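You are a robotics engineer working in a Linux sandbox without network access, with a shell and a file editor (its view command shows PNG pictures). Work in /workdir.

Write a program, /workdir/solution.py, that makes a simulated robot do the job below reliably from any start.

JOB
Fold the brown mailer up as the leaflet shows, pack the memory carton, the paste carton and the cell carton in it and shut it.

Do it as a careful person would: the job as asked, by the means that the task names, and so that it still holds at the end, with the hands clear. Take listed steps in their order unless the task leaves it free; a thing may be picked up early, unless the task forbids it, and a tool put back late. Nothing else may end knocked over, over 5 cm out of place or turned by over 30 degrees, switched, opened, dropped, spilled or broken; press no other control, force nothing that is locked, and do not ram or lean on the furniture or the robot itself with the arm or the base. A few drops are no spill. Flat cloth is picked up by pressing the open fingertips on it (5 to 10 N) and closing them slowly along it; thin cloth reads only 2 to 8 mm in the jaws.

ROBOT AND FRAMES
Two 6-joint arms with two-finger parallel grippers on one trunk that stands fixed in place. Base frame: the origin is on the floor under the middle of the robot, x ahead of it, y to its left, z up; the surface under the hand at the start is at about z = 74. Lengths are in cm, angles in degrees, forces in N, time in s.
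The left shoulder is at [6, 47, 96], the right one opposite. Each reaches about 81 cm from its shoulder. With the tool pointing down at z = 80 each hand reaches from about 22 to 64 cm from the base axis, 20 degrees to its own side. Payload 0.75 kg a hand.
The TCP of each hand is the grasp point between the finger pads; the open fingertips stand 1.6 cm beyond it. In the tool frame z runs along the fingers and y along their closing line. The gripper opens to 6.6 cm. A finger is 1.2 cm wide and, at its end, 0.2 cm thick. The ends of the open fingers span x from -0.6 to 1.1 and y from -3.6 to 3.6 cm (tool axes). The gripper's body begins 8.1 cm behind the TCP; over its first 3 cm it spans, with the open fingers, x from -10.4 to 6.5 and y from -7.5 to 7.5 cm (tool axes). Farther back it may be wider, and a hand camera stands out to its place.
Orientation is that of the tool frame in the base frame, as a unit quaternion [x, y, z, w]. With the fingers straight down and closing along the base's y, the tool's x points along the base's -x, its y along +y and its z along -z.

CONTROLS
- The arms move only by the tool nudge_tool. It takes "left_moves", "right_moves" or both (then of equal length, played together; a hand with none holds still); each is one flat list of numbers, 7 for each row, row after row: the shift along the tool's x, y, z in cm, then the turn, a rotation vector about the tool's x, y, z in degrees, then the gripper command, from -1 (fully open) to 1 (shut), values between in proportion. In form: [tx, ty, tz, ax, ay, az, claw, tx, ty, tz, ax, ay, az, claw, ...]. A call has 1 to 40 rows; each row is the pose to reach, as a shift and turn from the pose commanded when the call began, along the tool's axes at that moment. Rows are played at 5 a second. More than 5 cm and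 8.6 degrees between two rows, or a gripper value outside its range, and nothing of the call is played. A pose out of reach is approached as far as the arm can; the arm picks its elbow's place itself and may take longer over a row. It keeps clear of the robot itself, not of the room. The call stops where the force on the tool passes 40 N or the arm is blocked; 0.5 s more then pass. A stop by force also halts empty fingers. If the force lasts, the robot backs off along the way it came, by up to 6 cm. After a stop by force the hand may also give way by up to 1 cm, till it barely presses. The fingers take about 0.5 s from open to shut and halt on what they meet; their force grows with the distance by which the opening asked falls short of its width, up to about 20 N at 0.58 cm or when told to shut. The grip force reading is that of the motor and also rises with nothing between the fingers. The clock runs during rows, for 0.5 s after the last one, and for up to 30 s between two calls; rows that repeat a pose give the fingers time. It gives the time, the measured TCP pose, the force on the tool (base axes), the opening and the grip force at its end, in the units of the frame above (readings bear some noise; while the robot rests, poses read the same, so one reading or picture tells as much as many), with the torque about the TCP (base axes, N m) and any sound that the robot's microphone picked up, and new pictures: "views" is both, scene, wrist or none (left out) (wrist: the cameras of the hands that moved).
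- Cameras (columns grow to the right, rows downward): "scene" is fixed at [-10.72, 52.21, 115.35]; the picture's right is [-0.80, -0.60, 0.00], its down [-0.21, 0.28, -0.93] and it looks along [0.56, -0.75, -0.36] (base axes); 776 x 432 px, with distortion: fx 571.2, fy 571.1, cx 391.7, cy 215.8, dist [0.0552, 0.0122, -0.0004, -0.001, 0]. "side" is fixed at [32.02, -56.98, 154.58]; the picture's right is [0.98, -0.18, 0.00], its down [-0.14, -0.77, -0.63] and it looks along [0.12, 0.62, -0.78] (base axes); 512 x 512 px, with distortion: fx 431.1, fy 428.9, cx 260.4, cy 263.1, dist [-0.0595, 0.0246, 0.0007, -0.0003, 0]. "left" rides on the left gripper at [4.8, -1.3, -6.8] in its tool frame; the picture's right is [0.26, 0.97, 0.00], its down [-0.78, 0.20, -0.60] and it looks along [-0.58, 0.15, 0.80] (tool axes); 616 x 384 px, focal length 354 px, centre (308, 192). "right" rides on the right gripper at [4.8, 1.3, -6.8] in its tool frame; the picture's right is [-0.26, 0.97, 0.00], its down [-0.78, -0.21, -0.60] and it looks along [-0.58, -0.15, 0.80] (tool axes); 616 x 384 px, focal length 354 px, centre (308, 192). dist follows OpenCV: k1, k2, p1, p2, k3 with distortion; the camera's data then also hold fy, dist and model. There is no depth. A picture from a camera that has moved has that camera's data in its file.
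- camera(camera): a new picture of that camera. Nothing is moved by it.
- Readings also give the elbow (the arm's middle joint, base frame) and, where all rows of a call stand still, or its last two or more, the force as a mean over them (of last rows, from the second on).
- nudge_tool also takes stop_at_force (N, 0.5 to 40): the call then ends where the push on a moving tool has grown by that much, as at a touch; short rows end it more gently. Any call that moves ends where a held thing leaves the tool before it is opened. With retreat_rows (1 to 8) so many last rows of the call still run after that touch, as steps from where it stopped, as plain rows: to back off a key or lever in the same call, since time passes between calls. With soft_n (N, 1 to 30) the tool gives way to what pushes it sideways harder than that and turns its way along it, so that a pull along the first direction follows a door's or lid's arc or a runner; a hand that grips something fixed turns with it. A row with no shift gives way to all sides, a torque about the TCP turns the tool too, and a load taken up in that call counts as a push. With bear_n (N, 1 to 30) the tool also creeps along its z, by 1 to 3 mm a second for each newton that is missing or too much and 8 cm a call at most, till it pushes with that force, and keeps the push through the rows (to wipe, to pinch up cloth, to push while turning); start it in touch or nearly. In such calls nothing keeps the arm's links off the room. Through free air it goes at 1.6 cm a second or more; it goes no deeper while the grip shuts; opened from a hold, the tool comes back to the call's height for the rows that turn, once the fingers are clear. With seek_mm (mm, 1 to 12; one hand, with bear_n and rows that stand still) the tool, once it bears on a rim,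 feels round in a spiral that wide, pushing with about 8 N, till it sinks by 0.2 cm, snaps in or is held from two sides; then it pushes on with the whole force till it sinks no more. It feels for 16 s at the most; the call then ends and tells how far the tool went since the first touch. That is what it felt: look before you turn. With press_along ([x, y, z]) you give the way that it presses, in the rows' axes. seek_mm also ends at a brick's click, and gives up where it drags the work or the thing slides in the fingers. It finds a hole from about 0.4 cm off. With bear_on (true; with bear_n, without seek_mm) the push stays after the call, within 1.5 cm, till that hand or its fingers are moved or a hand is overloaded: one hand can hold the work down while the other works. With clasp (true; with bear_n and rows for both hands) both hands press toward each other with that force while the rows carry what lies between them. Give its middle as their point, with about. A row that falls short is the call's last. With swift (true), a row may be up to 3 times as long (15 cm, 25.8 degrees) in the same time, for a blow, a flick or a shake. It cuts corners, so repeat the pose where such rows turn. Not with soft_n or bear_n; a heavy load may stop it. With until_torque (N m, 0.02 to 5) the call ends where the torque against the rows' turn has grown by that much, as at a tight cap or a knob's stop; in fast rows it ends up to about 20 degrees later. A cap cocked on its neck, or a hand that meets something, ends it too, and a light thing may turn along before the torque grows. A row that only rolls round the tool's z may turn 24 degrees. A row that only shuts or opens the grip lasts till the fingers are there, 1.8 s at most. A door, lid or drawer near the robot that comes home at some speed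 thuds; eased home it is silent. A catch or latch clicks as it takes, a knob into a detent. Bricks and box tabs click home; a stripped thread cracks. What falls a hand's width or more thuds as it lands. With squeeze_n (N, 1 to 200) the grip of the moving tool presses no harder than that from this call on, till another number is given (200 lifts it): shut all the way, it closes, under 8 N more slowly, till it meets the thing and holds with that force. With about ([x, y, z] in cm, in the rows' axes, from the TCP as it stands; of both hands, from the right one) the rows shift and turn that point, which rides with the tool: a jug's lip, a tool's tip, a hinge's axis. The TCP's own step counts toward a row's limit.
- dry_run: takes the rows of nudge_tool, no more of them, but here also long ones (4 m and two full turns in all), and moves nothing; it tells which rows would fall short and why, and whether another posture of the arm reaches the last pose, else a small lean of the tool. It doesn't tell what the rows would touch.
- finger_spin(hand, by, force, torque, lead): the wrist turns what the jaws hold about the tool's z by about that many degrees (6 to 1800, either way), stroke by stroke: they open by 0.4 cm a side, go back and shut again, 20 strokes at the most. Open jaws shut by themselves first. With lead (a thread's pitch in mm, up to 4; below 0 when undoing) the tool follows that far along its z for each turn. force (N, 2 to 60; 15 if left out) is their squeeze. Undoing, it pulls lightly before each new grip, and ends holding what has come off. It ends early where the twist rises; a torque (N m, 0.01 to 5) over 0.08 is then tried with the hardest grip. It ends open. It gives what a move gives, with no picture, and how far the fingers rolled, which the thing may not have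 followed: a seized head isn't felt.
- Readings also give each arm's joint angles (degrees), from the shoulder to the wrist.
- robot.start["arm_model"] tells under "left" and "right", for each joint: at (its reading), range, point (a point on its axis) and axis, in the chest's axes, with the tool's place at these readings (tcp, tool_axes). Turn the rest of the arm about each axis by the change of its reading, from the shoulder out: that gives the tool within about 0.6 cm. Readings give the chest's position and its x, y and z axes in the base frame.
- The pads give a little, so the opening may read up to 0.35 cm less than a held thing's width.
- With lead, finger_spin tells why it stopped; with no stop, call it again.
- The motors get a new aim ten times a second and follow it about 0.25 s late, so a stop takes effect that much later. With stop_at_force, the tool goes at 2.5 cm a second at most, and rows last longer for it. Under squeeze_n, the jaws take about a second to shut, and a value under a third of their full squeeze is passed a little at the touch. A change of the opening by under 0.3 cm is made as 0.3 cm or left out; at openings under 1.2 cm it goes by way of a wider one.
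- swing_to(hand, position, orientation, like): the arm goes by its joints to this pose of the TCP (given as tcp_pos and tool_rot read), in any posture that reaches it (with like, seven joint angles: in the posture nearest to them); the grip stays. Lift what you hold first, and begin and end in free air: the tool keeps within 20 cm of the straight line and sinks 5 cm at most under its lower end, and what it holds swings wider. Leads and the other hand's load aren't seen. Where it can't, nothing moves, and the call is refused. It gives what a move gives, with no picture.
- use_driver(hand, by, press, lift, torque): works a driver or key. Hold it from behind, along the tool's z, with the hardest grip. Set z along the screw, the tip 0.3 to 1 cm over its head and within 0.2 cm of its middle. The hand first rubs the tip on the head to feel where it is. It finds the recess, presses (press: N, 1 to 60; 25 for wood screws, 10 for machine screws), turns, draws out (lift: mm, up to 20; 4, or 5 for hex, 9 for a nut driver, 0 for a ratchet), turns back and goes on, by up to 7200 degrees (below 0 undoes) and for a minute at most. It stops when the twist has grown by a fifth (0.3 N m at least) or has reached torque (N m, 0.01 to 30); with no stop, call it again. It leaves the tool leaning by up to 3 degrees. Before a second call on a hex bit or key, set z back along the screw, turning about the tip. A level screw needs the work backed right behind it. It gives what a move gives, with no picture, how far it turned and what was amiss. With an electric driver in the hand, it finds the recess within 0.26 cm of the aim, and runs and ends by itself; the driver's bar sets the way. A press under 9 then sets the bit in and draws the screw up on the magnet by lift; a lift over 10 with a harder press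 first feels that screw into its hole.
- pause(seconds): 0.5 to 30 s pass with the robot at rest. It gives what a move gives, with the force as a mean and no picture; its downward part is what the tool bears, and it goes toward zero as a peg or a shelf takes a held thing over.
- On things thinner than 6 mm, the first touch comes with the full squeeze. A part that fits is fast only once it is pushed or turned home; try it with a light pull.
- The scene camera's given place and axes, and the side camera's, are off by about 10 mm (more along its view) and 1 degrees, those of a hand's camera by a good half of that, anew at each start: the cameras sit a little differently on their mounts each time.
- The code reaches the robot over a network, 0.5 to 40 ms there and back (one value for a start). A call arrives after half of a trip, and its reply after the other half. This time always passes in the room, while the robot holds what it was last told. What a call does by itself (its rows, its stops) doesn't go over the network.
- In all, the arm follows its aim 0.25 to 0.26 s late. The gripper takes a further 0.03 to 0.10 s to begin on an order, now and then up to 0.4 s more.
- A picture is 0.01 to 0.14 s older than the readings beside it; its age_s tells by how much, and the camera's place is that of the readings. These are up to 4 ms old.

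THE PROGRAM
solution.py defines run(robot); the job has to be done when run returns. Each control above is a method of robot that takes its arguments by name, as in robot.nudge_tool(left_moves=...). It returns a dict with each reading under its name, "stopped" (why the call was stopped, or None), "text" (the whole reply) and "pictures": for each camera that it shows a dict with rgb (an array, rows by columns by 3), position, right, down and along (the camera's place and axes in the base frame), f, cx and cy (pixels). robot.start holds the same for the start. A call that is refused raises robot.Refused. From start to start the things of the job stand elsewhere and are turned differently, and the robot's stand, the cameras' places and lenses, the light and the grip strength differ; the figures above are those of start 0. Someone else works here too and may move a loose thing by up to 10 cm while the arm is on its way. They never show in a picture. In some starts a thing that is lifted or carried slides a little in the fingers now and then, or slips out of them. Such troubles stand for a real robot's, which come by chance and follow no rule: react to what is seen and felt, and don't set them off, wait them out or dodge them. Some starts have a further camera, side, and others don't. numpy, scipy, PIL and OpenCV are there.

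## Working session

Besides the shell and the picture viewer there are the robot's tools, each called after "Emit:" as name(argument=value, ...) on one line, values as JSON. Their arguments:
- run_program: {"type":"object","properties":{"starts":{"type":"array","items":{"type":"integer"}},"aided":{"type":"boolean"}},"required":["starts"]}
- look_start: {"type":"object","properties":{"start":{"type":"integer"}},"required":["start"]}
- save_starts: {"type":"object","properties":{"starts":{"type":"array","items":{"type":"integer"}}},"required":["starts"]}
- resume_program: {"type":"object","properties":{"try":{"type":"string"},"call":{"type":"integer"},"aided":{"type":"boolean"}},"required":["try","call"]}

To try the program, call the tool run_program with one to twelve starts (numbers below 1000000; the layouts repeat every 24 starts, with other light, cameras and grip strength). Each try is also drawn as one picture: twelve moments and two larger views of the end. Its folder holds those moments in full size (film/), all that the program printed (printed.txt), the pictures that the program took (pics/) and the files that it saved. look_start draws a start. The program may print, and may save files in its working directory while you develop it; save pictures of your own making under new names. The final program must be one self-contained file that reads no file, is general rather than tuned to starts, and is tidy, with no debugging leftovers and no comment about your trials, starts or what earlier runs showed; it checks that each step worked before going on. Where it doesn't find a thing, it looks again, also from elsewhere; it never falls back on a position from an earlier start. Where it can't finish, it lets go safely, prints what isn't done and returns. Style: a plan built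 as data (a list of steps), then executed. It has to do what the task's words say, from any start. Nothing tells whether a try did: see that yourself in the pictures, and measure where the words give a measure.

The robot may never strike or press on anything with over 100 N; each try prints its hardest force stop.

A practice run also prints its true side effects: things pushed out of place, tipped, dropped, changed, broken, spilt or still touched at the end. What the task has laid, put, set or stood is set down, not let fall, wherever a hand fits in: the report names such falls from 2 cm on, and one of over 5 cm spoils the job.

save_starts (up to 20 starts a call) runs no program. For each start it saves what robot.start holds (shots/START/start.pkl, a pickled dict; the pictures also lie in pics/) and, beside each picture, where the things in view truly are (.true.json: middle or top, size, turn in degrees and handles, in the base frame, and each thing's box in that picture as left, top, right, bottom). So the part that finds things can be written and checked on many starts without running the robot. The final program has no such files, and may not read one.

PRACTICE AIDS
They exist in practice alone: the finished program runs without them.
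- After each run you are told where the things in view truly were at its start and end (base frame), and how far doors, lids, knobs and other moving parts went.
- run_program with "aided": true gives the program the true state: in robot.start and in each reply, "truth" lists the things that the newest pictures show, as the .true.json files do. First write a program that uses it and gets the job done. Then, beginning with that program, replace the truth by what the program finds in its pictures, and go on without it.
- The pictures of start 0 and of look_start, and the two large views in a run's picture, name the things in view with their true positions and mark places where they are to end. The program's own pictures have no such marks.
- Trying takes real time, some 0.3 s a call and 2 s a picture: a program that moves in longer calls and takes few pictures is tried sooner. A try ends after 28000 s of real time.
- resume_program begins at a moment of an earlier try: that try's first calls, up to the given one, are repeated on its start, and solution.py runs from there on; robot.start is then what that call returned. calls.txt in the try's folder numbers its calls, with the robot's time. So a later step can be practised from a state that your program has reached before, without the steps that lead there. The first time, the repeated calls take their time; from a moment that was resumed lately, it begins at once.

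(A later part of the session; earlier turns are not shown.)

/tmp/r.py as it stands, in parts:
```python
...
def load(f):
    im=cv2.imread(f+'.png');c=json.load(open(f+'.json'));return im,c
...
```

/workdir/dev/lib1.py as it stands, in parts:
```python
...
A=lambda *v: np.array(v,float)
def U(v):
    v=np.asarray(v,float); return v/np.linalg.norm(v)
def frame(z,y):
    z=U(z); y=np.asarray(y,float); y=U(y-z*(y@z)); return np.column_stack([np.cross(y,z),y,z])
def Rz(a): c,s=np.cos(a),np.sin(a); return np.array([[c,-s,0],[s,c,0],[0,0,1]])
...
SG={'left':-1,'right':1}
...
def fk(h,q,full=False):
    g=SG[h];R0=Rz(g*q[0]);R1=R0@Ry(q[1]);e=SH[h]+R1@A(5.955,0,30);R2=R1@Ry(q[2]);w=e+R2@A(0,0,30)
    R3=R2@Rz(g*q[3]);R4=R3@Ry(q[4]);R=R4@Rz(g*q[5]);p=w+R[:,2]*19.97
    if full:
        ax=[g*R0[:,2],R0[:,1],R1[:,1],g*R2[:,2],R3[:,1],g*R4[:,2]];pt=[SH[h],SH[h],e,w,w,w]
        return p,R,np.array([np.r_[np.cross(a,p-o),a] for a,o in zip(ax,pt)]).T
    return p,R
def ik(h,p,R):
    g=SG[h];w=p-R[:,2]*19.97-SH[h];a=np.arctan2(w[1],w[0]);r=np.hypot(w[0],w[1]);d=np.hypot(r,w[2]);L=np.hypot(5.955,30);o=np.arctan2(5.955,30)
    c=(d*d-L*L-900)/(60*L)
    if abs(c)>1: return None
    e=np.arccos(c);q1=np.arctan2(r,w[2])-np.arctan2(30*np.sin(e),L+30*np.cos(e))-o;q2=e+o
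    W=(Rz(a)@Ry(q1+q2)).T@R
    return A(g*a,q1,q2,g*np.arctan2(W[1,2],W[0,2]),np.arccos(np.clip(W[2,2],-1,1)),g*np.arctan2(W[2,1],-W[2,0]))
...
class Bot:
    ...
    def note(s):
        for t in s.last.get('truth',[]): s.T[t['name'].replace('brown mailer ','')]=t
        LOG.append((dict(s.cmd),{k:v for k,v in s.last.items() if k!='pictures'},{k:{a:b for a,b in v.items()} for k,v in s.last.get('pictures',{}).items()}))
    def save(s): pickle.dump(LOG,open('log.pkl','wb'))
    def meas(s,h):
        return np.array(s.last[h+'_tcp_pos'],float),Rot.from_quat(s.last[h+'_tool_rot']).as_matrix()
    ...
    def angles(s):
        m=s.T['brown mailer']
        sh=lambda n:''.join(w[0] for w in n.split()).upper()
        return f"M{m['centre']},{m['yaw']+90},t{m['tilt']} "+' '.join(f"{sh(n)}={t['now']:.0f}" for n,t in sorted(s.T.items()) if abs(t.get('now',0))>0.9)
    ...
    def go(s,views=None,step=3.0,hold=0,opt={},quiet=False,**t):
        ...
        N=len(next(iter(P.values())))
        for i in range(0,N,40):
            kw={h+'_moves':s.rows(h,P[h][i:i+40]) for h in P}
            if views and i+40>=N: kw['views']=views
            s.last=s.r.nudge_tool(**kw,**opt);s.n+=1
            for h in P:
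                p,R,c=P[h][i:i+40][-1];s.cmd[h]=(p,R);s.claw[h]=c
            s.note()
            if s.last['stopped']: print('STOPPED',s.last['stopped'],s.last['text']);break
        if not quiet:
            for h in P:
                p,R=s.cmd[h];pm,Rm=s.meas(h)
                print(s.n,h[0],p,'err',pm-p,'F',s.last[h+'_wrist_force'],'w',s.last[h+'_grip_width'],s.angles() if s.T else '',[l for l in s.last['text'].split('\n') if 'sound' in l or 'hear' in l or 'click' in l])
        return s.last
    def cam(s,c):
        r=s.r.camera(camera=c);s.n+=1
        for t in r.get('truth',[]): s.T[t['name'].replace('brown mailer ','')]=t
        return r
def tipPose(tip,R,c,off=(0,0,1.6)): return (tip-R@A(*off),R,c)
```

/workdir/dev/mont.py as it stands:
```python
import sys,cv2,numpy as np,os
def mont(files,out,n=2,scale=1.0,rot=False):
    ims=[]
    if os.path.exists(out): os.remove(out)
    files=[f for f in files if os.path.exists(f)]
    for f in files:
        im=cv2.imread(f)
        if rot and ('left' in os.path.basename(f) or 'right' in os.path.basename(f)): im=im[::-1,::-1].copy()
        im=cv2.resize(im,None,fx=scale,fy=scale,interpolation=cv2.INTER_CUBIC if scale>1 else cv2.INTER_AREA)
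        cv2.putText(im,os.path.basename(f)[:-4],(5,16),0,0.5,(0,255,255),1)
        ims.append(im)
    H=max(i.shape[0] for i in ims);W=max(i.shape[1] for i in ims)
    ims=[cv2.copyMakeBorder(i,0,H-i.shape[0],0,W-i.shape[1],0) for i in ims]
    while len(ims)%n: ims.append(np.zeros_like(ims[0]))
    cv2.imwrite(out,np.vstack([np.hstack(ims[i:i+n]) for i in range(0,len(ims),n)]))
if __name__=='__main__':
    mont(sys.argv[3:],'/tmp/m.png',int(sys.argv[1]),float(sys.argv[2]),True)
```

Emit:
run_program(starts=[8], aided=true)

```text
start 8: the program ran to its end; ended at 24 s after 28 calls; force stops 0; side effects: none; picture: runs/005_start8/film.png
truly, at the start (base frame, cm): brown mailer middle [37.8, -13.6, 74.1], turned -85.0 degrees; memory carton middle [38.1, 17.8, 74.8], turned 6.0 degrees; brown mailer inside top [38.2, -13.6, 74.3], turned -85.0 degrees; paste carton middle [49.8, 16.1, 74.9], turned -78.0 degrees; cell carton middle [64.2, 16.3, 74.8], turned 175.0 degrees; brown mailer right outer wall middle [38.9, -25.5, 74.1], turned to -0.0 degrees (shut 90.0, open 0.0); brown mailer front wall middle [29.6, -14.3, 74.1], turned to 0.0 degrees (shut 90.0, open 0.0); brown mailer back wall middle [46.1, -12.9, 74.1], turned to -0.0 degrees (shut 90.0, open 0.0); brown mailer right front ear middle [30.6, -25.0, 74.1], turned to -0.0 degrees (shut 90.0, open 0.0); brown mailer right back ear middle [46.9, -23.6, 74.1], turned to 0.0 degrees (shut 90.0, open 0.0); brown mailer right wall top middle [39.2, -29.0, 74.1], turned to 0.0 degrees (shut 90.0, open 0.0); brown mailer right inner wall middle [39.5, -32.4, 74.1], turned to 0.0 degrees (shut 90.0, open 0.0); brown mailer left inner wall middle [36.2, 5.2, 74.1], turned to -0.0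 degrees (shut 90.0, open 0.0); brown mailer left outer wall middle [36.8, -1.6, 74.1], turned to -0.0 degrees (shut 90.0, open 0.0); brown mailer left front ear middle [28.8, -3.6, 74.1], turned to -0.0 degrees (shut 90.0, open 0.0); brown mailer left back ear middle [45.0, -2.2, 74.1], turned to 0.0 degrees (shut 90.0, open 0.0)
truly, at the end (base frame, cm): brown mailer middle [37.8, -13.6, 74.1], turned -85.0 degrees; memory carton middle [38.1, 17.8, 74.8], turned 6.0 degrees; brown mailer inside top [38.2, -13.6, 74.3], turned -85.0 degrees; paste carton middle [49.8, 16.1, 74.9], turned -78.0 degrees; cell carton middle [64.2, 16.3, 74.8], turned 175.0 degrees; brown mailer left outer wall middle [36.8, -1.6, 74.1], turned to -0.0 degrees (shut 90.0, open 0.0); brown mailer left back ear middle [45.0, -2.2, 74.1], turned to 0.0 degrees (shut 90.0, open 0.0); brown mailer back wall middle [46.1, -12.9, 74.1], turned to -0.0 degrees (shut 90.0, open 0.0); brown mailer left wall top middle [36.5, 1.8, 74.1], turned to -0.0 degrees (shut 90.0, open 0.0); brown mailer left front ear middle [28.8, -3.6, 74.1], turned to -0.0 degrees (shut 90.0, open 0.0); brown mailer front wall middle [29.6, -14.3, 74.1], turned to 0.0 degrees (shut 90.0, open 0.0); brown mailer left inner wall middle [36.2, 5.2, 74.1], turned to -0.0 degrees (shut 90.0, open 0.0); brown mailer right front ear middle [30.6, -25.0, 74.1], turned to -0.0 degrees (shut 90.0, open 0.0); brown mailer left lid wing middle [53.3, -2.2, 74.1], turned to 0.0 degrees (shut 90.0, open 0.0); brown mailer lid middle [54.2, -12.1, 74.1], turned to -0.0 degrees (shut 90.0, open 0.0); brown mailer right back ear middle [46.9, -23.6, 74.1], turned to 0.0 degrees (shut 90.0, open 0.0)
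truly, parts that move: brown mailer right outer wall turns from 90 (shut) to 0 (open) degrees: -0 at the start, -0 to -0 on the way, -0 at the end; brown mailer front wall turns from 90 (shut) to 0 (open) degrees: 0 at the start, 0 to 0 on the way, 0 at the end; brown mailer back wall turns from 90 (shut) to 0 (open) degrees: -0 at the start, -0 to -0 on the way, -0 at the end; brown mailer right front ear turns from 90 (shut) to 0 (open) degrees: -0 at the start, -0 to -0 on the way, -0 at the end; brown mailer right back ear turns from 90 (shut) to 0 (open) degrees: 0 at the start, 0 to 0 on the way, 0 at the end; brown mailer right wall top turns from 90 (shut) to 0 (open) degrees: 0 at the start, 0 to 0 on the way, 0 at the end; brown mailer right inner wall turns from 90 (shut) to 0 (open) degrees: 0 at the start, 0 to 0 on the way, 0 at the end; brown mailer left inner wall turns from 90 (shut) to 0 (open) degrees: -0 at the start, -0 to -0 on the way, -0 at the end
74.1],5.0,t0  []
4 r [ 24.2  -17.8   75.81] err [0.4  0.31 5.31] F [0.3, 2.0, 3.5] w 0.0 M[37.8, -13.6, 74.1],5.0,t0  []
5 l [39.07 -7.74 75.41] err [0.27 0.08 3.01] F [-1.3, 3.5, 4.8] w 0.0 M[37.8, -13.6, 74.1],5.0,t0  []
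5 r [ 24.2  -17.8   75.31] err [0.4 0.3 5.8] F [-0.1, 2.6, 2.2] w 0.0 M[37.8, -13.6, 74.1],5.0,t0  []
6 l [39.07 -7.74 74.91] err [0.28 0.1  3.01] F [-1.7, 2.5, 3.4] w 0.0 M[37.8, -13.6, 74.1],5.0,t0  []
6 r [ 24.2  -17.8   74.81] err [0.39 0.28 6.29] F [0.7, 2.5, 3.1] w 0.0 M[37.8, -13.6, 74.1],5.0,t0  []
7 l [39.07 -7.74 74.41] err [0.24 0.13 2.93] F [-4.0, 6.2, 3.6] w 0.0 M[37.8, -13.6, 74.1],5.0,t0  []
7 r [ 24.2  -17.8   74.31] err [0.39 0.27 6.78] F [-0.2, 1.8, 3.9] w 0.0 M[37.8, -13.6, 74.1],5.0,t0  []
8 l [39.07 -7.74 73.91] err [0.23 0.16 2.86] F [-3.9, 6.2, 4.0] w 0.0 M[37.8, -13.6, 74.1],5.0,t0  []
8 r [ 24.2  -17.8   74.31] err [0.39 0.26 6.77] F [-0.3, 1.5, 2.6] w 0.0 M[37.8, -13.6, 74.1],5.0,t0  []
9 l [39.07 -7.74 73.41] err [0.19 0.18 2.82] F [-3.8, 6.7, 4.3] w 0.0 M[37.8, -13.6, 74.1],5.0,t0  []
9 r [ 24.2  -17.8   74.31] err [0.37 0.24 6.76] F [0.0, 1.3, 2.2] w 0.0 M[37.8, -13.6, 74.1],5.0,t0  []
12 r [ 25.19 -17.71  74.31] err [-0.33  0.02  6.74] F [-2.1, -2.3, 4.0] w 0.0 M[37.8, -13.6, 74.1],5.0,t0  []
13 r [ 25.69 -17.67  74.31] err [-0.46 -0.19  6.66] F [-2.5, -4.7, 4.1] w 0.0 M[37.8, -13.6, 74.1],5.0,t0  []
14 r [ 26.19 -17.63  74.31] err [-0.43 -0.25  6.66] F [-3.2, -6.8, 3.8] w 0.0 M[37.8, -13.6, 74.1],5.0,t0  []
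16 r [ 26.39 -17.61  75.31] err [-0.58 -0.5   5.85] F [0.2, -1.3, -7.9] w 0.0 M[37.8, -13.6, 74.1],5.0,t0  []
17 r [ 26.39 -17.61  76.31] err [-0.58 -0.52  5.87] F [0.3, -1.3, -8.2] w 0.0 M[37.8, -13.6, 74.1],5.0,t0  []
18 r [ 26.39 -17.61  76.81] err [-0.58 -0.49  5.87] F [-0.8, -0.7, -7.5] w 0.0 M[37.8, -13.6, 74.1],5.0,t0  []
19 r [ 26.39 -17.61  77.31] err [-0.55 -0.46  5.82] F [0.4, -0.8, -7.2] w 0.0 M[37.8, -13.6, 74.1],5.0,t0  []
20 r [ 26.39 -17.61  77.81] err [-0.54 -0.44  5.88] F [0.6, -0.1, -6.9] w 0.0 M[37.8, -13.6, 74.1],5.0,t0  []
23 r [ 28.18 -17.45  78.81] err [-0.72 -0.37  5.8 ] F [-0.7, 0.0, -6.7] w 0.0 M[37.8, -13.6, 74.1],5.0,t0  []
24 r [ 30.17 -17.28  78.81] err [-0.62 -0.27  6.48] F [-3.5, -5.4, 3.7] w 0.0 M[37.8, -13.6, 74.1],5.0,t0  []
25 r [ 32.17 -17.1   78.81] err [-0.62 -0.2   6.5 ] F [-4.2, -6.2, 3.5] w 0.0 M[37.8, -13.6, 74.1],5.0,t0  []
27 r [ 25.19 -17.71  78.81] err [-0.26  0.26  6.2 ] F [3.4, 8.5, -5.8] w 0.0 M[37.8, -13.6, 74.1],5.0,t0  []
M[37.8, -13.6, 74.1],5.0,t0
```

```bash
cd /workdir; d=$(ls -d runs/* | tail -1); ls $d $d/pics | grep -v json | tr '\n' ' '; cat $d/printed.txt
```

```text
runs/005_start8: calls.txt film film.png log.pkl pics printed.txt solution.py  runs/005_start8/pics: 000_left.png 000_right.png 000_scene.png 000_side.png 002_left.png 002_right.png 002_scene.png 011_side.png 012_right.png 016_right.png 023_side.png 024_right.png 028_side.png 029_right.png 029_scene.png [ 59.71  56.61  58.97   6.75  36.57 -17.41]
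1 l [39.07 -7.74 90.41] err [ 0.18  0.37 -0.15] F [-8.5, 12.6, -0.4] w 0.0 M[37.8, -13.6, 74.1],5.0,t0  []
1 r [ 24.2  -17.8   90.31] err [0.21 0.24 0.56] F [0.4, 1.5, 3.4] w 0.0 M[37.8, -13.6, 74.1],5.0,t0  []
2 l [39.07 -7.74 77.41] err [0.33 0.   3.28] F [1.7, -1.2, 4.2] w 0.0 M[37.8, -13.6, 74.1],5.0,t0  []
2 r [ 24.2  -17.8   77.31] err [0.38 0.37 3.87] F [-0.7, 2.8, 3.0] w 0.0 M[37.8, -13.6, 74.1],5.0,t0  []
3 l [39.07 -7.74 76.41] err [0.35 0.02 3.18] F [1.1, -0.9, 4.0] w 0.0 M[37.8, -13.6, 74.1],5.0,t0  []
3 r [ 24.2  -17.8   76.31] err [0.38 0.32 4.82] F [-0.1, 3.0, 3.1] w 0.0 M[37.8, -13.6, 74.1],5.0,t0  []
4 l [39.07 -7.74 75.91] err [0.32 0.   3.19] F [0.9, -2.8, 4.2] w 0.0 M[37.8, -13.6, 74.1],5.0,t0  []
4 r [ 24.2  -17.8   75.81] err [0.4  0.31 5.31] F [0.3, 2.0, 3.5] w 0.0 M[37.8, -13.6, 74.1],5.0,t0  []
5 l [39.07 -7.74 75.41] err [0.27 0.08 3.01] F [-1.3, 3.5, 4.8] w 0.0 M[37.8, -13.6, 74.1],5.0,t0  []
5 r [ 24.2  -17.8   75.31] err [0.4 0.3 5.8] F [-0.1, 2.6, 2.2] w 0.0 M[37.8, -13.6, 74.1],5.0,t0  []
6 l [39.07 -7.74 74.91] err [0.28 0.1  3.01] F [-1.7, 2.5, 3.4] w 0.0 M[37.8, -13.6, 74.1],5.0,t0  []
6 r [ 24.2  -17.8   74.81] err [0.39 0.28 6.29] F [0.7, 2.5, 3.1] w 0.0 M[37.8, -13.6, 74.1],5.0,t0  []
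7 l [39.07 -7.74 74.41] err [0.24 0.13 2.93] F [-4.0, 6.2, 3.6] w 0.0 M[37.8, -13.6, 74.1],5.0,t0  []
7 r [ 24.2  -17.8   74.31] err [0.39 0.27 6.78] F [-0.2, 1.8, 3.9] w 0.0 M[37.8, -13.6, 74.1],5.0,t0  []
8 l [39.07 -7.74 73.91] err [0.23 0.16 2.86] F [-3.9, 6.2, 4.0] w 0.0 M[37.8, -13.6, 74.1],5.0,t0  []
8 r [ 24.2  -17.8   74.31] err [0.39 0.26 6.77] F [-0.3, 1.5, 2.6] w 0.0 M[37.8, -13.6, 74.1],5.0,t0  []
9 l [39.07 -7.74 73.41] err [0.19 0.18 2.82] F [-3.8, 6.7, 4.3] w 0.0 M[37.8, -13.6, 74.1],5.0,t0  []
9 r [ 24.2  -17.8   74.31] err [0.37 0.24 6.76] F [0.0, 1.3, 2.2] w 0.0 M[37.8, -13.6, 74.1],5.0,t0  []
12 r [ 25.19 -17.71  74.31] err [-0.33  0.02  6.74] F [-2.1, -2.3, 4.0] w 0.0 M[37.8, -13.6, 74.1],5.0,t0  []
13 r [ 25.69 -17.67  74.31] err [-0.46 -0.19  6.66] F [-2.5, -4.7, 4.1] w 0.0 M[37.8, -13.6, 74.1],5.0,t0  []
14 r [ 26.19 -17.63  74.31] err [-0.43 -0.25  6.66] F [-3.2, -6.8, 3.8] w 0.0 M[37.8, -13.6, 74.1],5.0,t0  []
16 r [ 26.39 -17.61  75.31] err [-0.58 -0.5   5.85] F [0.2, -1.3, -7.9] w 0.0 M[37.8, -13.6, 74.1],5.0,t0  []
17 r [ 26.39 -17.61  76.31] err [-0.58 -0.52  5.87] F [0.3, -1.3, -8.2] w 0.0 M[37.8, -13.6, 74.1],5.0,t0  []
18 r [ 26.39 -17.61  76.81] err [-0.58 -0.49  5.87] F [-0.8, -0.7, -7.5] w 0.0 M[37.8, -13.6, 74.1],5.0,t0  []
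19 r [ 26.39 -17.61  77.31] err [-0.55 -0.46  5.82] F [0.4, -0.8, -7.2] w 0.0 M[37.8, -13.6, 74.1],5.0,t0  []
20 r [ 26.39 -17.61  77.81] err [-0.54 -0.44  5.88] F [0.6, -0.1, -6.9] w 0.0 M[37.8, -13.6, 74.1],5.0,t0  []
23 r [ 28.18 -17.45  78.81] err [-0.72 -0.37  5.8 ] F [-0.7, 0.0, -6.7] w 0.0 M[37.8, -13.6, 74.1],5.0,t0  []
24 r [ 30.17 -17.28  78.81] err [-0.62 -0.27  6.48] F [-3.5, -5.4, 3.7] w 0.0 M[37.8, -13.6, 74.1],5.0,t0  []
25 r [ 32.17 -17.1   78.81] err [-0.62 -0.2   6.5 ] F [-4.2, -6.2, 3.5] w 0.0 M[37.8, -13.6, 74.1],5.0,t0  []
27 r [ 25.19 -17.71  78.81] err [-0.26  0.26  6.2 ] F [3.4, 8.5, -5.8] w 0.0 M[37.8, -13.6, 74.1],5.0,t0  []
M[37.8, -13.6, 74.1],5.0,t0 
```

```bash
cd /workdir; P=runs/005_start8/pics; python3 dev/mont.py 2 1.0 $P/002_scene.png $P/011_side.png ; python3 - <<'E'
import pickle
L=pickle.load(open('/workdir/runs/005_start8/log.pkl','rb'))
for i in (2,3,5): print(L[i][1]['text']);print()
E
```

```text
time_s: 4.0
left_tcp_pos: [39.4, -7.74, 80.69]
left_tool_rot: [0.574, 0.781, -0.128, 0.21]
left_wrist_force: [1.7, -1.2, 4.2]
left_wrist_torque: [0.18, 0.02, -0.06]
left_grip_width: 0.0
left_gripper_force: 25.7
left_joint angles: [57.0, 51.4, 0.0, 61.7, 8.0, 39.2, -20.6]
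left_elbow: [20.8, 24.21, 110.01]
right_tcp_pos: [24.58, -17.43, 81.18]
right_tool_rot: [-0.039, 0.951, 0.018, 0.307]
right_wrist_force: [-0.7, 2.8, 3.0]
right_wrist_torque: [-0.14, -0.14, -0.21]
right_grip_width: 0.0
right_gripper_force: 25.3
right_joint angles: [76.2, 15.9, 0.0, 133.4, -66.0, 37.0, 128.2]
right_elbow: [9.3, -33.39, 123.21]
right hand out of reach, approached as far as the arm can: row 4 (row 4: the arm would meet the robot's body; short by 0.6 cm and 0.0 degrees)
left joints allow a turn about the tool's z of: [150.0, -190.0]
right joints allow a turn about the tool's z of: [30.0, 0.0]
chest position: [-0.01, 0.01, 96.0]
chest axes: [[1.0, 0.0, 0.0], [0.0, 1.0, 0.0], [0.0, 0.0, 1.0]]

time_s: 4.8
left_tcp_pos: [39.42, -7.72, 79.59]
left_tool_rot: [0.574, 0.782, -0.128, 0.209]
left_wrist_force: [1.1, -0.9, 4.0]
left_wrist_torque: [0.22, 0.03, -0.08]
left_grip_width: 0.0
left_gripper_force: 25.6
left_joint angles: [57.0, 52.5, 0.0, 61.7, 8.2, 38.1, -20.8]
left_elbow: [20.9, 24.0, 109.49]
right_tcp_pos: [24.58, -17.48, 81.13]
right_tool_rot: [-0.041, 0.951, 0.018, 0.307]
right_wrist_force: [-0.1, 3.0, 3.1]
right_wrist_torque: [-0.17, -0.14, -0.18]
right_grip_width: 0.0
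right_gripper_force: 25.9
right_joint angles: [76.2, 16.0, 0.0, 133.5, -66.2, 37.0, 128.2]
right_elbow: [9.3, -33.39, 123.21]
right hand out of reach, approached as far as the arm can: row 1 (row 1: the arm would meet the robot's body; short by 1.0 cm and 0.0 degrees)
left joints allow a turn about the tool's z of: [150.0, -190.0]
right joints allow a turn about the tool's z of: [30.0, 0.0]
chest position: [-0.01, 0.01, 96.0]
chest axes: [[1.0, 0.0, 0.0], [0.0, 1.0, 0.0], [0.0, 0.0, 1.0]]

time_s: 6.3
left_tcp_pos: [39.34, -7.66, 78.42]
left_tool_rot: [0.574, 0.782, -0.127, 0.208]
left_wrist_force: [-1.3, 3.5, 4.8]
left_wrist_torque: [0.26, 0.1, -0.04]
left_grip_width: 0.0
left_gripper_force: 25.8
left_joint angles: [57.0, 53.7, 0.0, 61.9, 8.4, 37.0, -21.1]
left_elbow: [21.11, 23.8, 108.98]
right_tcp_pos: [24.6, -17.5, 81.11]
right_tool_rot: [-0.04, 0.951, 0.017, 0.307]
right_wrist_force: [-0.1, 2.6, 2.2]
right_wrist_torque: [-0.13, -0.12, -0.19]
right_grip_width: 0.0
right_gripper_force: 25.6
right_joint angles: [76.2, 16.0, 0.0, 133.6, -66.2, 37.0, 128.2]
right_elbow: [9.3, -33.39, 123.21]
right hand out of reach, approached as far as the arm can: row 1 (row 1: the arm would meet the robot's body; short by 0.5 cm and 0.0 degrees)
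left joints allow a turn about the tool's z of: [150.0, -190.0]
right joints allow a turn about the tool's z of: [30.0, 0.0]
chest position: [-0.01, 0.01, 96.0]
chest axes: [[1.0, 0.0, 0.0], [0.0, 1.0, 0.0], [0.0, 0.0, 1.0]]
```

View /tmp/m.png

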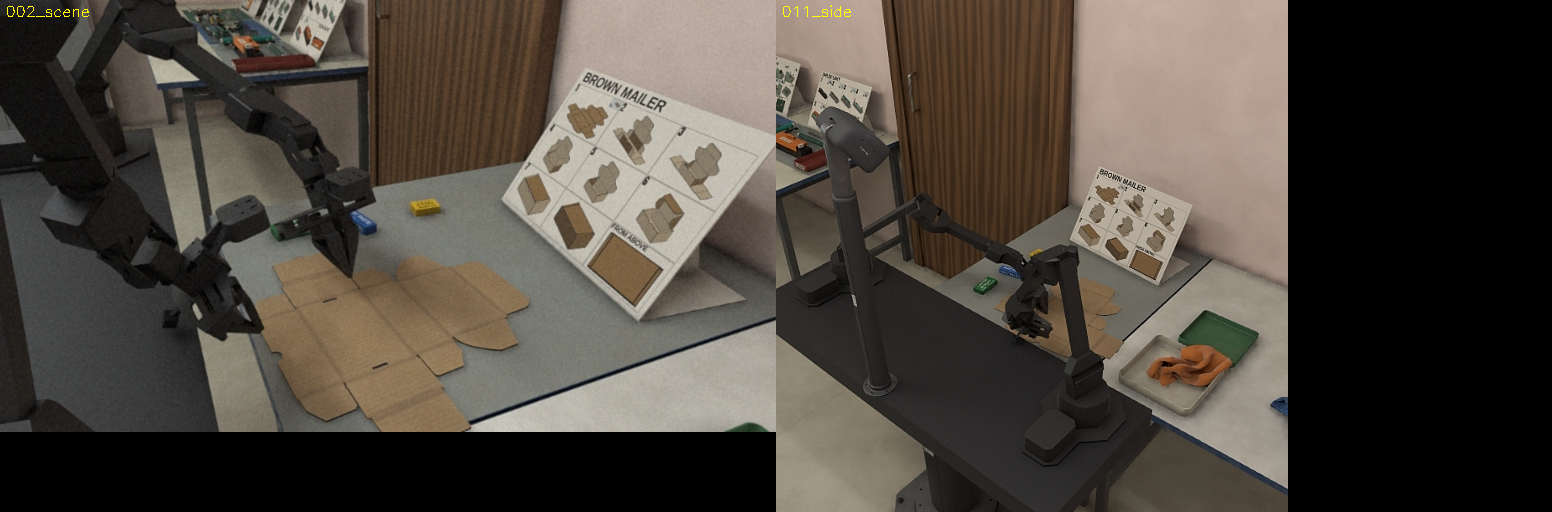

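```bash
cd /workdir
python3 - <<'E'
s=open('/workdir/dev/lib1.py').read()
s=s.replace("            if s.last['stopped']: print('STOPPED',s.last['stopped'],s.last['text']);break\n","""            if s.last['stopped'] or 'out of reach' in s.last['text']:
                print('STOPPED',s.last['stopped'],[l for l in s.last['text'].split('\\n') if 'reach' in l])
                for h in P: s.cmd[h]=s.meas(h)
                break
""")
open('/workdir/dev/lib1.py','w').write(s)
E
cat dev/lib1.py > solution.py; cat >> solution.py <<'E'
def run(robot):
    b=Bot(robot)
    o,M=b.M()
    W=lambda *p:o+M@A(*p)
    D=frame(A(0,0,-1),M@A(0,1,0))
    b.go(left=(A(35,25,100),D,1),right=tipPose(W(0,0,15),D,-1))
    b.go(right=tipPose(W(0,0,2),D,-1),views='both')
    for z in (1,0.5,0,-0.5,-1,-1.5,-2):
        b.go(right=tipPose(W(0,0,z),D,-1))
    b.go(right=tipPose(W(5,3,-2),D,-1),step=1,views='wrist')
    b.go(right=tipPose(W(5,3,-2),Rz(-0.35)@D,-1),step=1,views='wrist')
    b.go(right=tipPose(W(5,3,-2),Rz(-0.1)@D,-1),step=1,views='wrist')
    b.go(right=tipPose(W(5,3,10),D,-1),views='wrist')
    o,M=b.M()
    RL=frame(A(0.4,-0.6,-1),A(1,0.5,0))
    RR=frame(M@A(0.5,0,-1),M@A(0,1,0))
    b.go(right=tipPose(W(-13,-3,15),RR,1))
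    b.go(left=tipPose(W(2,5,15),RL,1))
    b.go(left=tipPose(W(2,5,2),RL,1),right=tipPose(W(-13,-3,2),RR,1),views='both')
    for z in (1,0,-1,-2):
        b.go(left=tipPose(W(2,5,z),RL,1),right=tipPose(W(-13,-3,max(z,-1)),RR,1))
    b.cam('side');b.cam('right')
    for x in (-12,-11.5,-11,-10.5):
        b.go(right=tipPose(W(x,-3,-1),RR,1))
    b.cam('right')
    for z in (0,1,1.5,2,2.5,3):
        b.go(right=tipPose(W(-10.3,-3,z),RR,1))
    b.cam('scene');b.cam('right')
    for x in (-9,-7,-5):
        b.go(right=tipPose(W(x,-3,3.5),RR,1))
    b.cam('scene')
    b.go(right=tipPose(W(-12,-3,3.5),RR,1),views='both')
    b.last=robot.pause(seconds=5);b.note();print(b.angles())
    b.save()
E
```

```text
(no output)
```

Emit:
run_program(starts=[8], aided=true)

```text
start 8: the program ran to its end; ended at 40 s after 41 calls; force stops 5, the hardest at 56 N; side effects: none; picture: runs/006_start8/film.png
truly, at the start (base frame, cm): brown mailer middle [37.8, -13.6, 74.1], turned -85.0 degrees; memory carton middle [38.1, 17.8, 74.8], turned 6.0 degrees; brown mailer inside top [38.2, -13.6, 74.3], turned -85.0 degrees; paste carton middle [49.8, 16.1, 74.9], turned -78.0 degrees; cell carton middle [64.2, 16.3, 74.8], turned 175.0 degrees; brown mailer right outer wall middle [38.9, -25.5, 74.1], turned to -0.0 degrees (shut 90.0, open 0.0); brown mailer front wall middle [29.6, -14.3, 74.1], turned to 0.0 degrees (shut 90.0, open 0.0); brown mailer back wall middle [46.1, -12.9, 74.1], turned to -0.0 degrees (shut 90.0, open 0.0); brown mailer right front ear middle [30.6, -25.0, 74.1], turned to -0.0 degrees (shut 90.0, open 0.0); brown mailer right back ear middle [46.9, -23.6, 74.1], turned to 0.0 degrees (shut 90.0, open 0.0); brown mailer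 right wall top middle [39.2, -29.0, 74.1], turned to 0.0 degrees (shut 90.0, open 0.0); brown mailer right inner wall middle [39.5, -32.4, 74.1], turned to 0.0 degrees (shut 90.0, open 0.0); brown mailer left inner wall middle [36.2, 5.2, 74.1], turned to -0.0 degrees (shut 90.0, open 0.0); brown mailer left outer wall middle [36.8, -1.6, 74.1], turned to -0.0 degrees (shut 90.0, open 0.0); brown mailer left front ear middle [28.8, -3.6, 74.1], turned to -0.0 degrees (shut 90.0, open 0.0); brown mailer left back ear middle [45.0, -2.2, 74.1], turned to 0.0 degrees (shut 90.0, open 0.0)
truly, at the end (base frame, cm): brown mailer middle [42.1, -11.8, 74.1], turned -87.0 degrees; memory carton middle [38.1, 17.8, 74.8], turned 6.0 degrees; brown mailer inside top [42.5, -11.7, 74.3], turned -87.0 degrees; paste carton middle [49.8, 16.1, 74.9], turned -78.0 degrees; cell carton middle [64.2, 16.3, 74.8], turned 175.0 degrees; brown mailer left outer wall middle [41.4, 0.2, 74.2], turned to 0.0 degrees (shut 90.0, open 0.0); brown mailer front wall middle [33.8, -12.2, 74.2], turned to 0.3 degrees (shut 90.0, open 0.0); brown mailer left back ear middle [49.6, -0.6, 74.2], turned to 0.1 degrees (shut 90.0, open 0.0); brown mailer back wall middle [50.4, -11.3, 74.1], turned to -0.0 degrees (shut 90.0, open 0.0); brown mailer left wall top middle [41.2, 3.7, 74.2], turned to -0.0 degrees (shut 90.0, open 0.0); brown mailer left front ear middle [33.3, -1.5, 74.2], turned to 0.0 degrees (shut 90.0, open 0.0); brown mailer right front ear middle [34.6, -23.0, 74.2], turned to 0.0 degrees (shut 90.0, open 0.0); brown mailer left inner wall middle [41.0, 7.1, 74.2], turned to -0.0 degrees (shut 90.0, open 0.0); brown mailer left lid wing middle [57.9, -0.8, 74.2], turned to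 0.2 degrees (shut 90.0, open 0.0); brown mailer lid middle [58.5, -10.8, 74.1], turned to 0.0 degrees (shut 90.0, open 0.0); brown mailer right outer wall middle [42.8, -23.7, 74.2], turned to 0.2 degrees (shut 90.0, open 0.0)
truly, parts that move: brown mailer right outer wall turns from 90 (shut) to 0 (open) degrees: -0 at the start, -0 to 0.4 on the way, 0.2 at the end; brown mailer front wall turns from 90 (shut) to 0 (open) degrees: 0 at the start, 0 to 0.3 on the way, 0.3 at the end; brown mailer back wall turns from 90 (shut) to 0 (open) degrees: -0 at the start, -0 to -0 on the way, -0 at the end; brown mailer right front ear turns from 90 (shut) to 0 (open) degrees: -0 at the start, -0 to -0 on the way, 0 at the end; brown mailer right back ear turns from 90 (shut) to 0 (open) degrees: 0 at the start, 0 to 0.4 on the way, 0.4 at the end; brown mailer right wall top turns from 90 (shut) to 0 (open) degrees: 0 at the start, -0.1 to 0 on the way, -0.1 at the end; brown mailer right inner wall turns from 90 (shut) to 0 (open) degrees: 0 at the start, 0 to 0 on the way, -0 at the end; brown mailer left inner wall turns from 90 (shut) to 0 (open) degrees: -0 at the start, -0 to -0 on the way, -0 at the end
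.17] F [-11.0, -13.3, 30.5] w 0.0 M[41.7, -11.2, 74.1],3.0,t0  []
20 l [42.42 -4.52 73.3 ] err [ 0.76 -0.89  2.56] F [-9.2, 12.7, 22.8] w 0.0 M[42.0, -11.7, 74.1],3.0,t0  []
20 r [ 27.66 -14.11  74.43] err [ 0.36 -0.01  1.17] F [-11.4, -13.8, 30.5] w 0.0 M[42.0, -11.7, 74.1],3.0,t0  []
STOPPED stopped in row 1 (right hand): the force on the tool passed its limit at 42 N (the readings are from after the stop); the commanded pose is now the measured one []
23 r [ 28.   -14.24  75.64] err [0. 0. 0.] F [-0.6, -2.2, 1.1] w 0.0 M[42.1, -11.7, 74.1],3.0,t0  []
STOPPED stopped in row 1 (right hand): the force on the tool passed its limit at 51 N (the readings are from after the stop); the commanded pose is now the measured one []
24 r [ 28.04 -14.16  75.64] err [0. 0. 0.] F [-1.4, -0.1, 4.1] w 0.0 M[42.1, -11.8, 74.1],3.0,t0  []
STOPPED stopped in row 1 (right hand): the force on the tool passed its limit at 54 N (the readings are from after the stop); the commanded pose is now the measured one []
25 r [ 28.16 -13.92  75.64] err [0. 0. 0.] F [-0.5, -1.9, 5.0] w 0.0 M[42.1, -11.8, 74.1],3.0,t0  []
STOPPED stopped in row 1 (right hand): the force on the tool passed its limit at 56 N (the readings are from after the stop); the commanded pose is now the measured one []
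26 r [ 28.24 -13.81  75.65] err [0. 0. 0.] F [1.3, 2.4, 0.0] w 0.0 M[42.1, -11.8, 74.1],3.0,t0  []
28 r [ 30.36 -13.97  75.43] err [-0.86  0.27  0.22] F [-4.6, -6.5, 3.9] w 0.0 M[42.1, -11.8, 74.1],3.0,t0  []
29 r [ 30.36 -13.97  76.43] err [-0.21 -0.32 -0.77] F [2.5, 3.3, -7.2] w 0.0 M[42.1, -11.8, 74.1],3.0,t0  []
30 r [ 30.36 -13.97  76.93] err [-0.19 -0.37 -0.85] F [1.2, 1.2, -7.9] w 0.0 M[42.1, -11.8, 74.1],3.0,t0  []
31 r [ 30.36 -13.97  77.43] err [-0.17 -0.43 -0.88] F [1.2, 0.4, -6.3] w 0.0 M[42.1, -11.8, 74.1],3.0,t0  []
32 r [ 30.36 -13.97  77.93] err [-0.14 -0.35 -0.81] F [2.0, 2.9, -7.8] w 0.0 M[42.1, -11.8, 74.1],3.0,t0  []
33 r [ 30.36 -13.97  78.43] err [-0.15 -0.33 -0.8 ] F [1.7, 2.5, -7.0] w 0.0 M[42.1, -11.8, 74.1],3.0,t0  []
36 r [ 31.65 -13.9   78.93] err [-0.34 -0.48 -0.9 ] F [0.1, -0.7, -8.1] w 0.0 M[42.1, -11.8, 74.1],3.0,t0  []
37 r [ 33.65 -13.8   78.93] err [-0.3  -0.33 -0.11] F [-2.9, -5.5, 2.7] w 0.0 M[42.1, -11.8, 74.1],3.0,t0  []
38 r [ 35.65 -13.7   78.93] err [-0.21 -0.25 -0.03] F [-5.1, -6.6, 4.2] w 0.0 M[42.1, -11.8, 74.1],3.0,t0  []
40 r [ 28.66 -14.06  78.93] err [ 0.02  0.09 -0.69] F [3.9, 7.7, -7.1] w 0.0 M[42.1, -11.8, 74.1],3.0,t0  []
M[42.1, -11.8, 74.1],3.0,t0
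```

```bash
cd /workdir; d=$(ls -d runs/* | tail -1); ls $d/pics | grep -v json | tr '\n' ' '; head -24 $d/printed.txt
```

```text
000_left.png 000_right.png 000_scene.png 000_side.png 002_right.png 002_scene.png 011_right.png 012_right.png 013_right.png 014_right.png 018_left.png 018_right.png 018_scene.png 023_side.png 024_right.png 030_right.png 038_scene.png 039_right.png 043_scene.png 044_right.png 044_scene.png 1 l [ 35.  25. 100.] err [ 0.07 -0.08 -0.35] F [8.2, -7.0, 1.7] w 0.0 M[37.8, -13.6, 74.1],5.0,t0  []
1 r [ 37.8 -13.6  90.6] err [0.21 0.07 0.64] F [1.6, 1.6, 3.3] w 6.59 M[37.8, -13.6, 74.1],5.0,t0  []
2 r [ 37.8 -13.6  77.6] err [0.38 0.19 0.72] F [1.6, 1.7, 3.5] w 6.59 M[37.8, -13.6, 74.1],5.0,t0  []
3 r [ 37.8 -13.6  76.6] err [0.37 0.15 0.59] F [-0.5, -0.3, 4.3] w 6.59 M[37.8, -13.6, 74.1],5.0,t0  []
4 r [ 37.8 -13.6  76.1] err [0.3  0.19 0.58] F [-1.6, -1.1, 4.1] w 6.59 M[37.8, -13.6, 74.1],5.0,t0  []
5 r [ 37.8 -13.6  75.6] err [0.31 0.19 0.55] F [-0.4, -0.5, 4.7] w 6.59 M[37.8, -13.6, 74.1],5.0,t0  []
6 r [ 37.8 -13.6  75.1] err [0.32 0.19 0.86] F [-4.2, -4.5, 13.0] w 6.55 M[37.8, -13.6, 74.1],5.0,t0  []
7 r [ 37.8 -13.6  74.6] err [0.4  0.32 1.35] F [-6.0, -8.1, 18.9] w 6.52 M[37.9, -13.5, 74.1],5.0,t0  []
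8 r [ 37.8 -13.6  74.1] err [0.52 0.47 1.83] F [-7.2, -7.4, 24.6] w 6.5 M[38.0, -13.3, 74.1],5.0,t0  []
STOPPED stopped in row 1 (right hand): the force on the tool passed its limit at 40 N (the readings are from after the stop); the commanded pose is now the measured one []
9 r [ 38.37 -13.06  75.94] err [0. 0. 0.] F [-0.3, -1.7, 2.7] w 6.57 M[38.0, -13.2, 74.1],5.0,t0  []
10 r [ 42.52 -10.18  73.6 ] err [-0.14  1.    2.31] F [-14.9, -14.4, 27.5] w 6.57 M[41.3, -10.2, 74.1],3.0,t0  []
11 r [ 42.52 -10.18  73.6 ] err [1.04 0.7  2.39] F [-5.0, -4.1, 21.6] w 6.57 M[41.3, -10.2, 74.1],3.0,t0  []
12 r [ 42.52 -10.18  73.6 ] err [0.43 0.98 2.34] F [-2.7, -0.1, 25.5] w 6.59 M[41.3, -10.2, 74.1],3.0,t0  []
13 r [ 42.52 -10.18  85.6 ] err [-0.48 -0.4  -1.34] F [0.4, 0.2, -6.8] w 6.59 M[41.2, -10.4, 74.1],3.0,t0  []
14 r [ 27.66 -14.11  90.43] err [ 0.12  0.12 -0.43] F [3.4, 9.6, -3.3] w 0.0 M[41.2, -10.4, 74.1],3.0,t0  []
15 l [42.42 -4.52 90.3 ] err [-0.16  0.43 -0.65] F [-6.8, 10.8, 0.3] w 0.0 M[41.2, -10.4, 74.1],3.0,t0  []
16 l [42.42 -4.52 77.3 ] err [ 0.    0.16 -0.32] F [-4.4, 5.5, 3.9] w 0.0 M[41.2, -10.4, 74.1],3.0,t0  []
16 r [ 27.66 -14.11  77.43] err [0.34 0.12 0.51] F [0.8, 2.7, 4.0] w 0.0 M[41.2, -10.4, 74.1],3.0,t0  []
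17 l [42.42 -4.52 76.3 ] err [-0.05  0.22 -0.29] F [-7.6, 8.8, 5.9] w 0.0 M[41.2, -10.5, 74.1],3.0,t0  []
17 r [ 27.66 -14.11  76.43] err [0.32 0.02 0.44] F [-0.5, -0.3, 3.3] w 0.0 M[41.2, -10.5, 74.1],3.0,t0  []
18 l [42.42 -4.52 75.3 ] err [ 0.21 -0.14  0.64] F [-7.6, 11.5, 13.8] w 0.0 M[41.5, -10.8, 74.1],3.0,t0  []
18 r [ 27.66 -14.11  75.43] err [0.32 0.03 0.44] F [0.4, 1.1, 3.8] w 0.0 M[41.5, -10.8, 74.1],3.0,t0  []
19 l [42.42 -4.52 74.3 ] err [ 0.51 -0.53  1.6 ] F [-7.6, 10.8, 17.0] w 0.0 M[41.7, -11.2, 74.1],3.0,t0  []
```

```bash
cd /workdir; cat > /tmp/id.py <<'E'
import sys;sys.path.insert(0,'/workdir/dev')
from lib1 import *
import matplotlib
E
python3 /tmp/id.py; cat > /tmp/id.py <<'E'
import sys;sys.path.insert(0,'/workdir/dev')
from lib1 import *
L=pickle.load(open('/workdir/runs/006_start8/log.pkl','rb'))
for h in('right','left'):
    D=[];T=[]
    for i,(cmd,r,_) in enumerate(L[1:]):
        if r['stopped'] or 'reach' in r['text']: continue
        qc=ik(h,*cmd[h]);p=A(*r[h+'_tcp_pos']);R=Rot.from_quat(r[h+'_tool_rot']).as_matrix()
        q=np.radians(np.delete(r[h+'_joint angles'],2));p2,R2,J=fk(h,q,True);q2=ik(h,p,R)
        J=J.copy();J[:3]/=100
        tau=-J.T@np.r_[r[h+'_wrist_force'],r[h+'_wrist_torque']]
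        d=np.degrees((qc-q2+np.pi)%(2*np.pi)-np.pi)
        D.append(d);T.append(tau)
        if h=='right' and i<22: print(i+1,d,tau,p2-p)
    D=np.array(D);T=np.array(T)
    for j in range(6):
        k=np.polyfit(D[:,j],T[:,j],1);print(h,j,k*[57.3,1],np.std(T[:,j]-np.polyval(k,D[:,j])).round(3))
E
python3 /tmp/id.py
```

```text
1 [ 0.1   0.52  0.44  0.07 -0.23 -0.34] [ 0.02  1.38  1.36 -0.02  0.21  0.  ] [ 0.01 -0.01  0.03]
2 [ 0.11  0.67  0.43  0.19 -0.29 -0.42] [-0.02  1.81  1.5  -0.01  0.24  0.01] [-0.01  0.04  0.06]
3 [ 0.17  0.47  0.52  0.09 -0.42 -0.3 ] [-0.07  1.6   0.5  -0.02 -0.39  0.  ] [-0.06  0.01  0.02]
4 [ 0.04  0.46  0.52  0.2  -0.49 -0.39] [-0.16  1.27 -0.06 -0.06 -0.64 -0.02] [-0.01 -0.05 -0.04]
5 [ 0.05  0.42  0.52  0.2  -0.46 -0.38] [ 0.03  1.79  0.56 -0.01 -0.39  0.  ] [ 0.01 -0.02  0.01]
6 [ 0.09  0.85  0.44  0.09 -0.72  0.08] [-0.06  4.64  0.37 -0.15 -1.38  0.1 ] [0.02 0.01 0.03]
7 [ 0.06  1.5   0.34  0.07 -0.79  0.51] [ 0.36  6.68  0.27 -0.07 -2.06  0.22] [ 0.01 -0.05 -0.04]
8 [ 0.01  2.05  0.44  0.17 -1.02  0.75] [-0.3   9.38  1.57 -0.4  -2.    0.24] [-0.01 -0.05 -0.01]
10 [-0.75  2.8  -0.53 -0.38 -0.25  0.53] [-0.46 10.06 -0.4  -0.17 -4.16  0.06] [0.01 0.03 0.02]
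11 [0.2  2.33 0.57 0.22 0.02 1.58] [-0.63  9.31  2.62  0.43 -1.94  0.31] [-0.05  0.04  0.03]
12 [-0.32  2.3   0.54 -0.3  -0.56 -1.95] [-0.68 12.37  5.33  0.01 -0.91 -0.28] [-0.   -0.03 -0.06]
13 [-0.02 -0.67 -1.51 -0.12  0.88 -0.5 ] [ 0.08 -3.2  -1.5  -0.01  0.35 -0.01] [-0.02  0.02 -0.02]
14 [ 0.16 -0.81  0.21  0.03  0.42 -0.26] [-1.02 -0.54  2.73  0.16  2.06 -0.02] [0.   0.01 0.02]
15 [ 0.14 -0.74 -0.03  0.42  0.37 -0.44] [-0.64 -0.51  2.74  0.25  1.94 -0.05] [-0.02  0.04  0.04]
16 [ 0.24  0.64  0.06  0.57 -0.18 -0.72] [-0.18  1.9   1.86  0.29  0.1  -0.05] [-0.01  0.02  0.04]
17 [ 0.23  0.58 -0.04  0.64 -0.27 -0.7 ] [ 0.06  1.04  0.3   0.01 -0.36 -0.06] [-0.03 -0.06 -0.03]
18 [ 0.29  0.66 -0.25  1.06  0.05 -0.9 ] [ 0.08  1.57  1.1   0.12 -0.2  -0.09] [-0.04 -0.    0.02]
19 [ 0.05  1.83 -0.55  0.68 -0.92 -0.39] [-0.75  8.21 -1.65 -0.37 -2.37  0.07] [-0.01  0.03  0.01]
20 [ 0.04  1.8  -0.48  0.54 -1.01 -0.11] [-0.71  8.09 -1.92 -0.44 -2.5   0.02] [-0.02 -0.07 -0.01]
right 0 [-4.68 -0.19] 0.366
right 1 [196.01   0.87] 1.492
right 2 [147.83   0.47] 1.253
right 3 [ 3.91 -0.06] 0.204
right 4 [117.94  -0.15] 1.042
right 5 [8.91 0.05] 0.051
left 0 [-76.3    0.07] 0.284
left 1 [24.19  0.47] 2.602
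left 2 [-24.23   0.41] 1.609
left 3 [ 8.44 -0.02] 0.092
left 4 [109.54   0.06] 0.886
left 5 [-9.25 -0.01] 0.033Traceback (most recent call last):
  File "/tmp/id.py", line 3, in <module>
    import matplotlib
ModuleNotFoundError: No module named 'matplotlib'
```

```bash
cd /workdir
cat dev/lib1.py > solution.py; cat >> solution.py <<'E'
def run(robot):
    b=Bot(robot)
    o,M=b.M()
    W=lambda *p:o+M@A(*p)
    D=frame(A(0,0,-1),M@A(0,1,0))
    rng=np.random.default_rng(1)
    b.go(left=(A(35,30,100),D,-1),right=(A(35,-30,100),D,-1),quiet=True)
    for h in('right','left'):
        n=0
        while n<22:
            g=SG[h]
            z=U(A(rng.uniform(-.8,.5),rng.uniform(-.5,.8)*g,-1));a=rng.uniform(-1.6,1.6)
            R=frame(z,A(np.sin(a),np.cos(a),0))
            al=R@A(-0.58,-0.15*g,0.8)
            if al[2]>-0.6: continue
            tgt=W(rng.uniform(-5,10),rng.uniform(-8,8),0);cam=tgt-al*rng.uniform(17,36)
            p=cam-R@A(4.8,1.3*g,-6.8);q=ik(h,p,R)
            if q is None or q[2]<0.6 or q[4]>2 or q[4]<0.35 or abs(q[3])>1.6 or abs(q[5])>2.4 or p[2]<81 or p[0]>52 or (p-R[:,2]*20)[0]<26: continue
            n+=1
            b.go(**{h:(p,R,-1)},quiet=True)
            b.go(**{h:(p,R,-1)},hold=2,views='wrist',quiet=True)
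        b.go(**{h:(A(35,-30*g,100),D,-1)},quiet=True)
    for h in('right','left'):
        q0=ik(h,*b.cmd[h][:2])
        for j in range(6):
            for d in (2,2.3,2.6,2.3,2,1.7,1.4,1.1,0):
                q=q0.copy();q[j]+=np.radians(d)
                b.go(**{h:(*fk(h,q),-1)},hold=2,quiet=True)
        break
    b.save()
E
```

```text
(no output)
```

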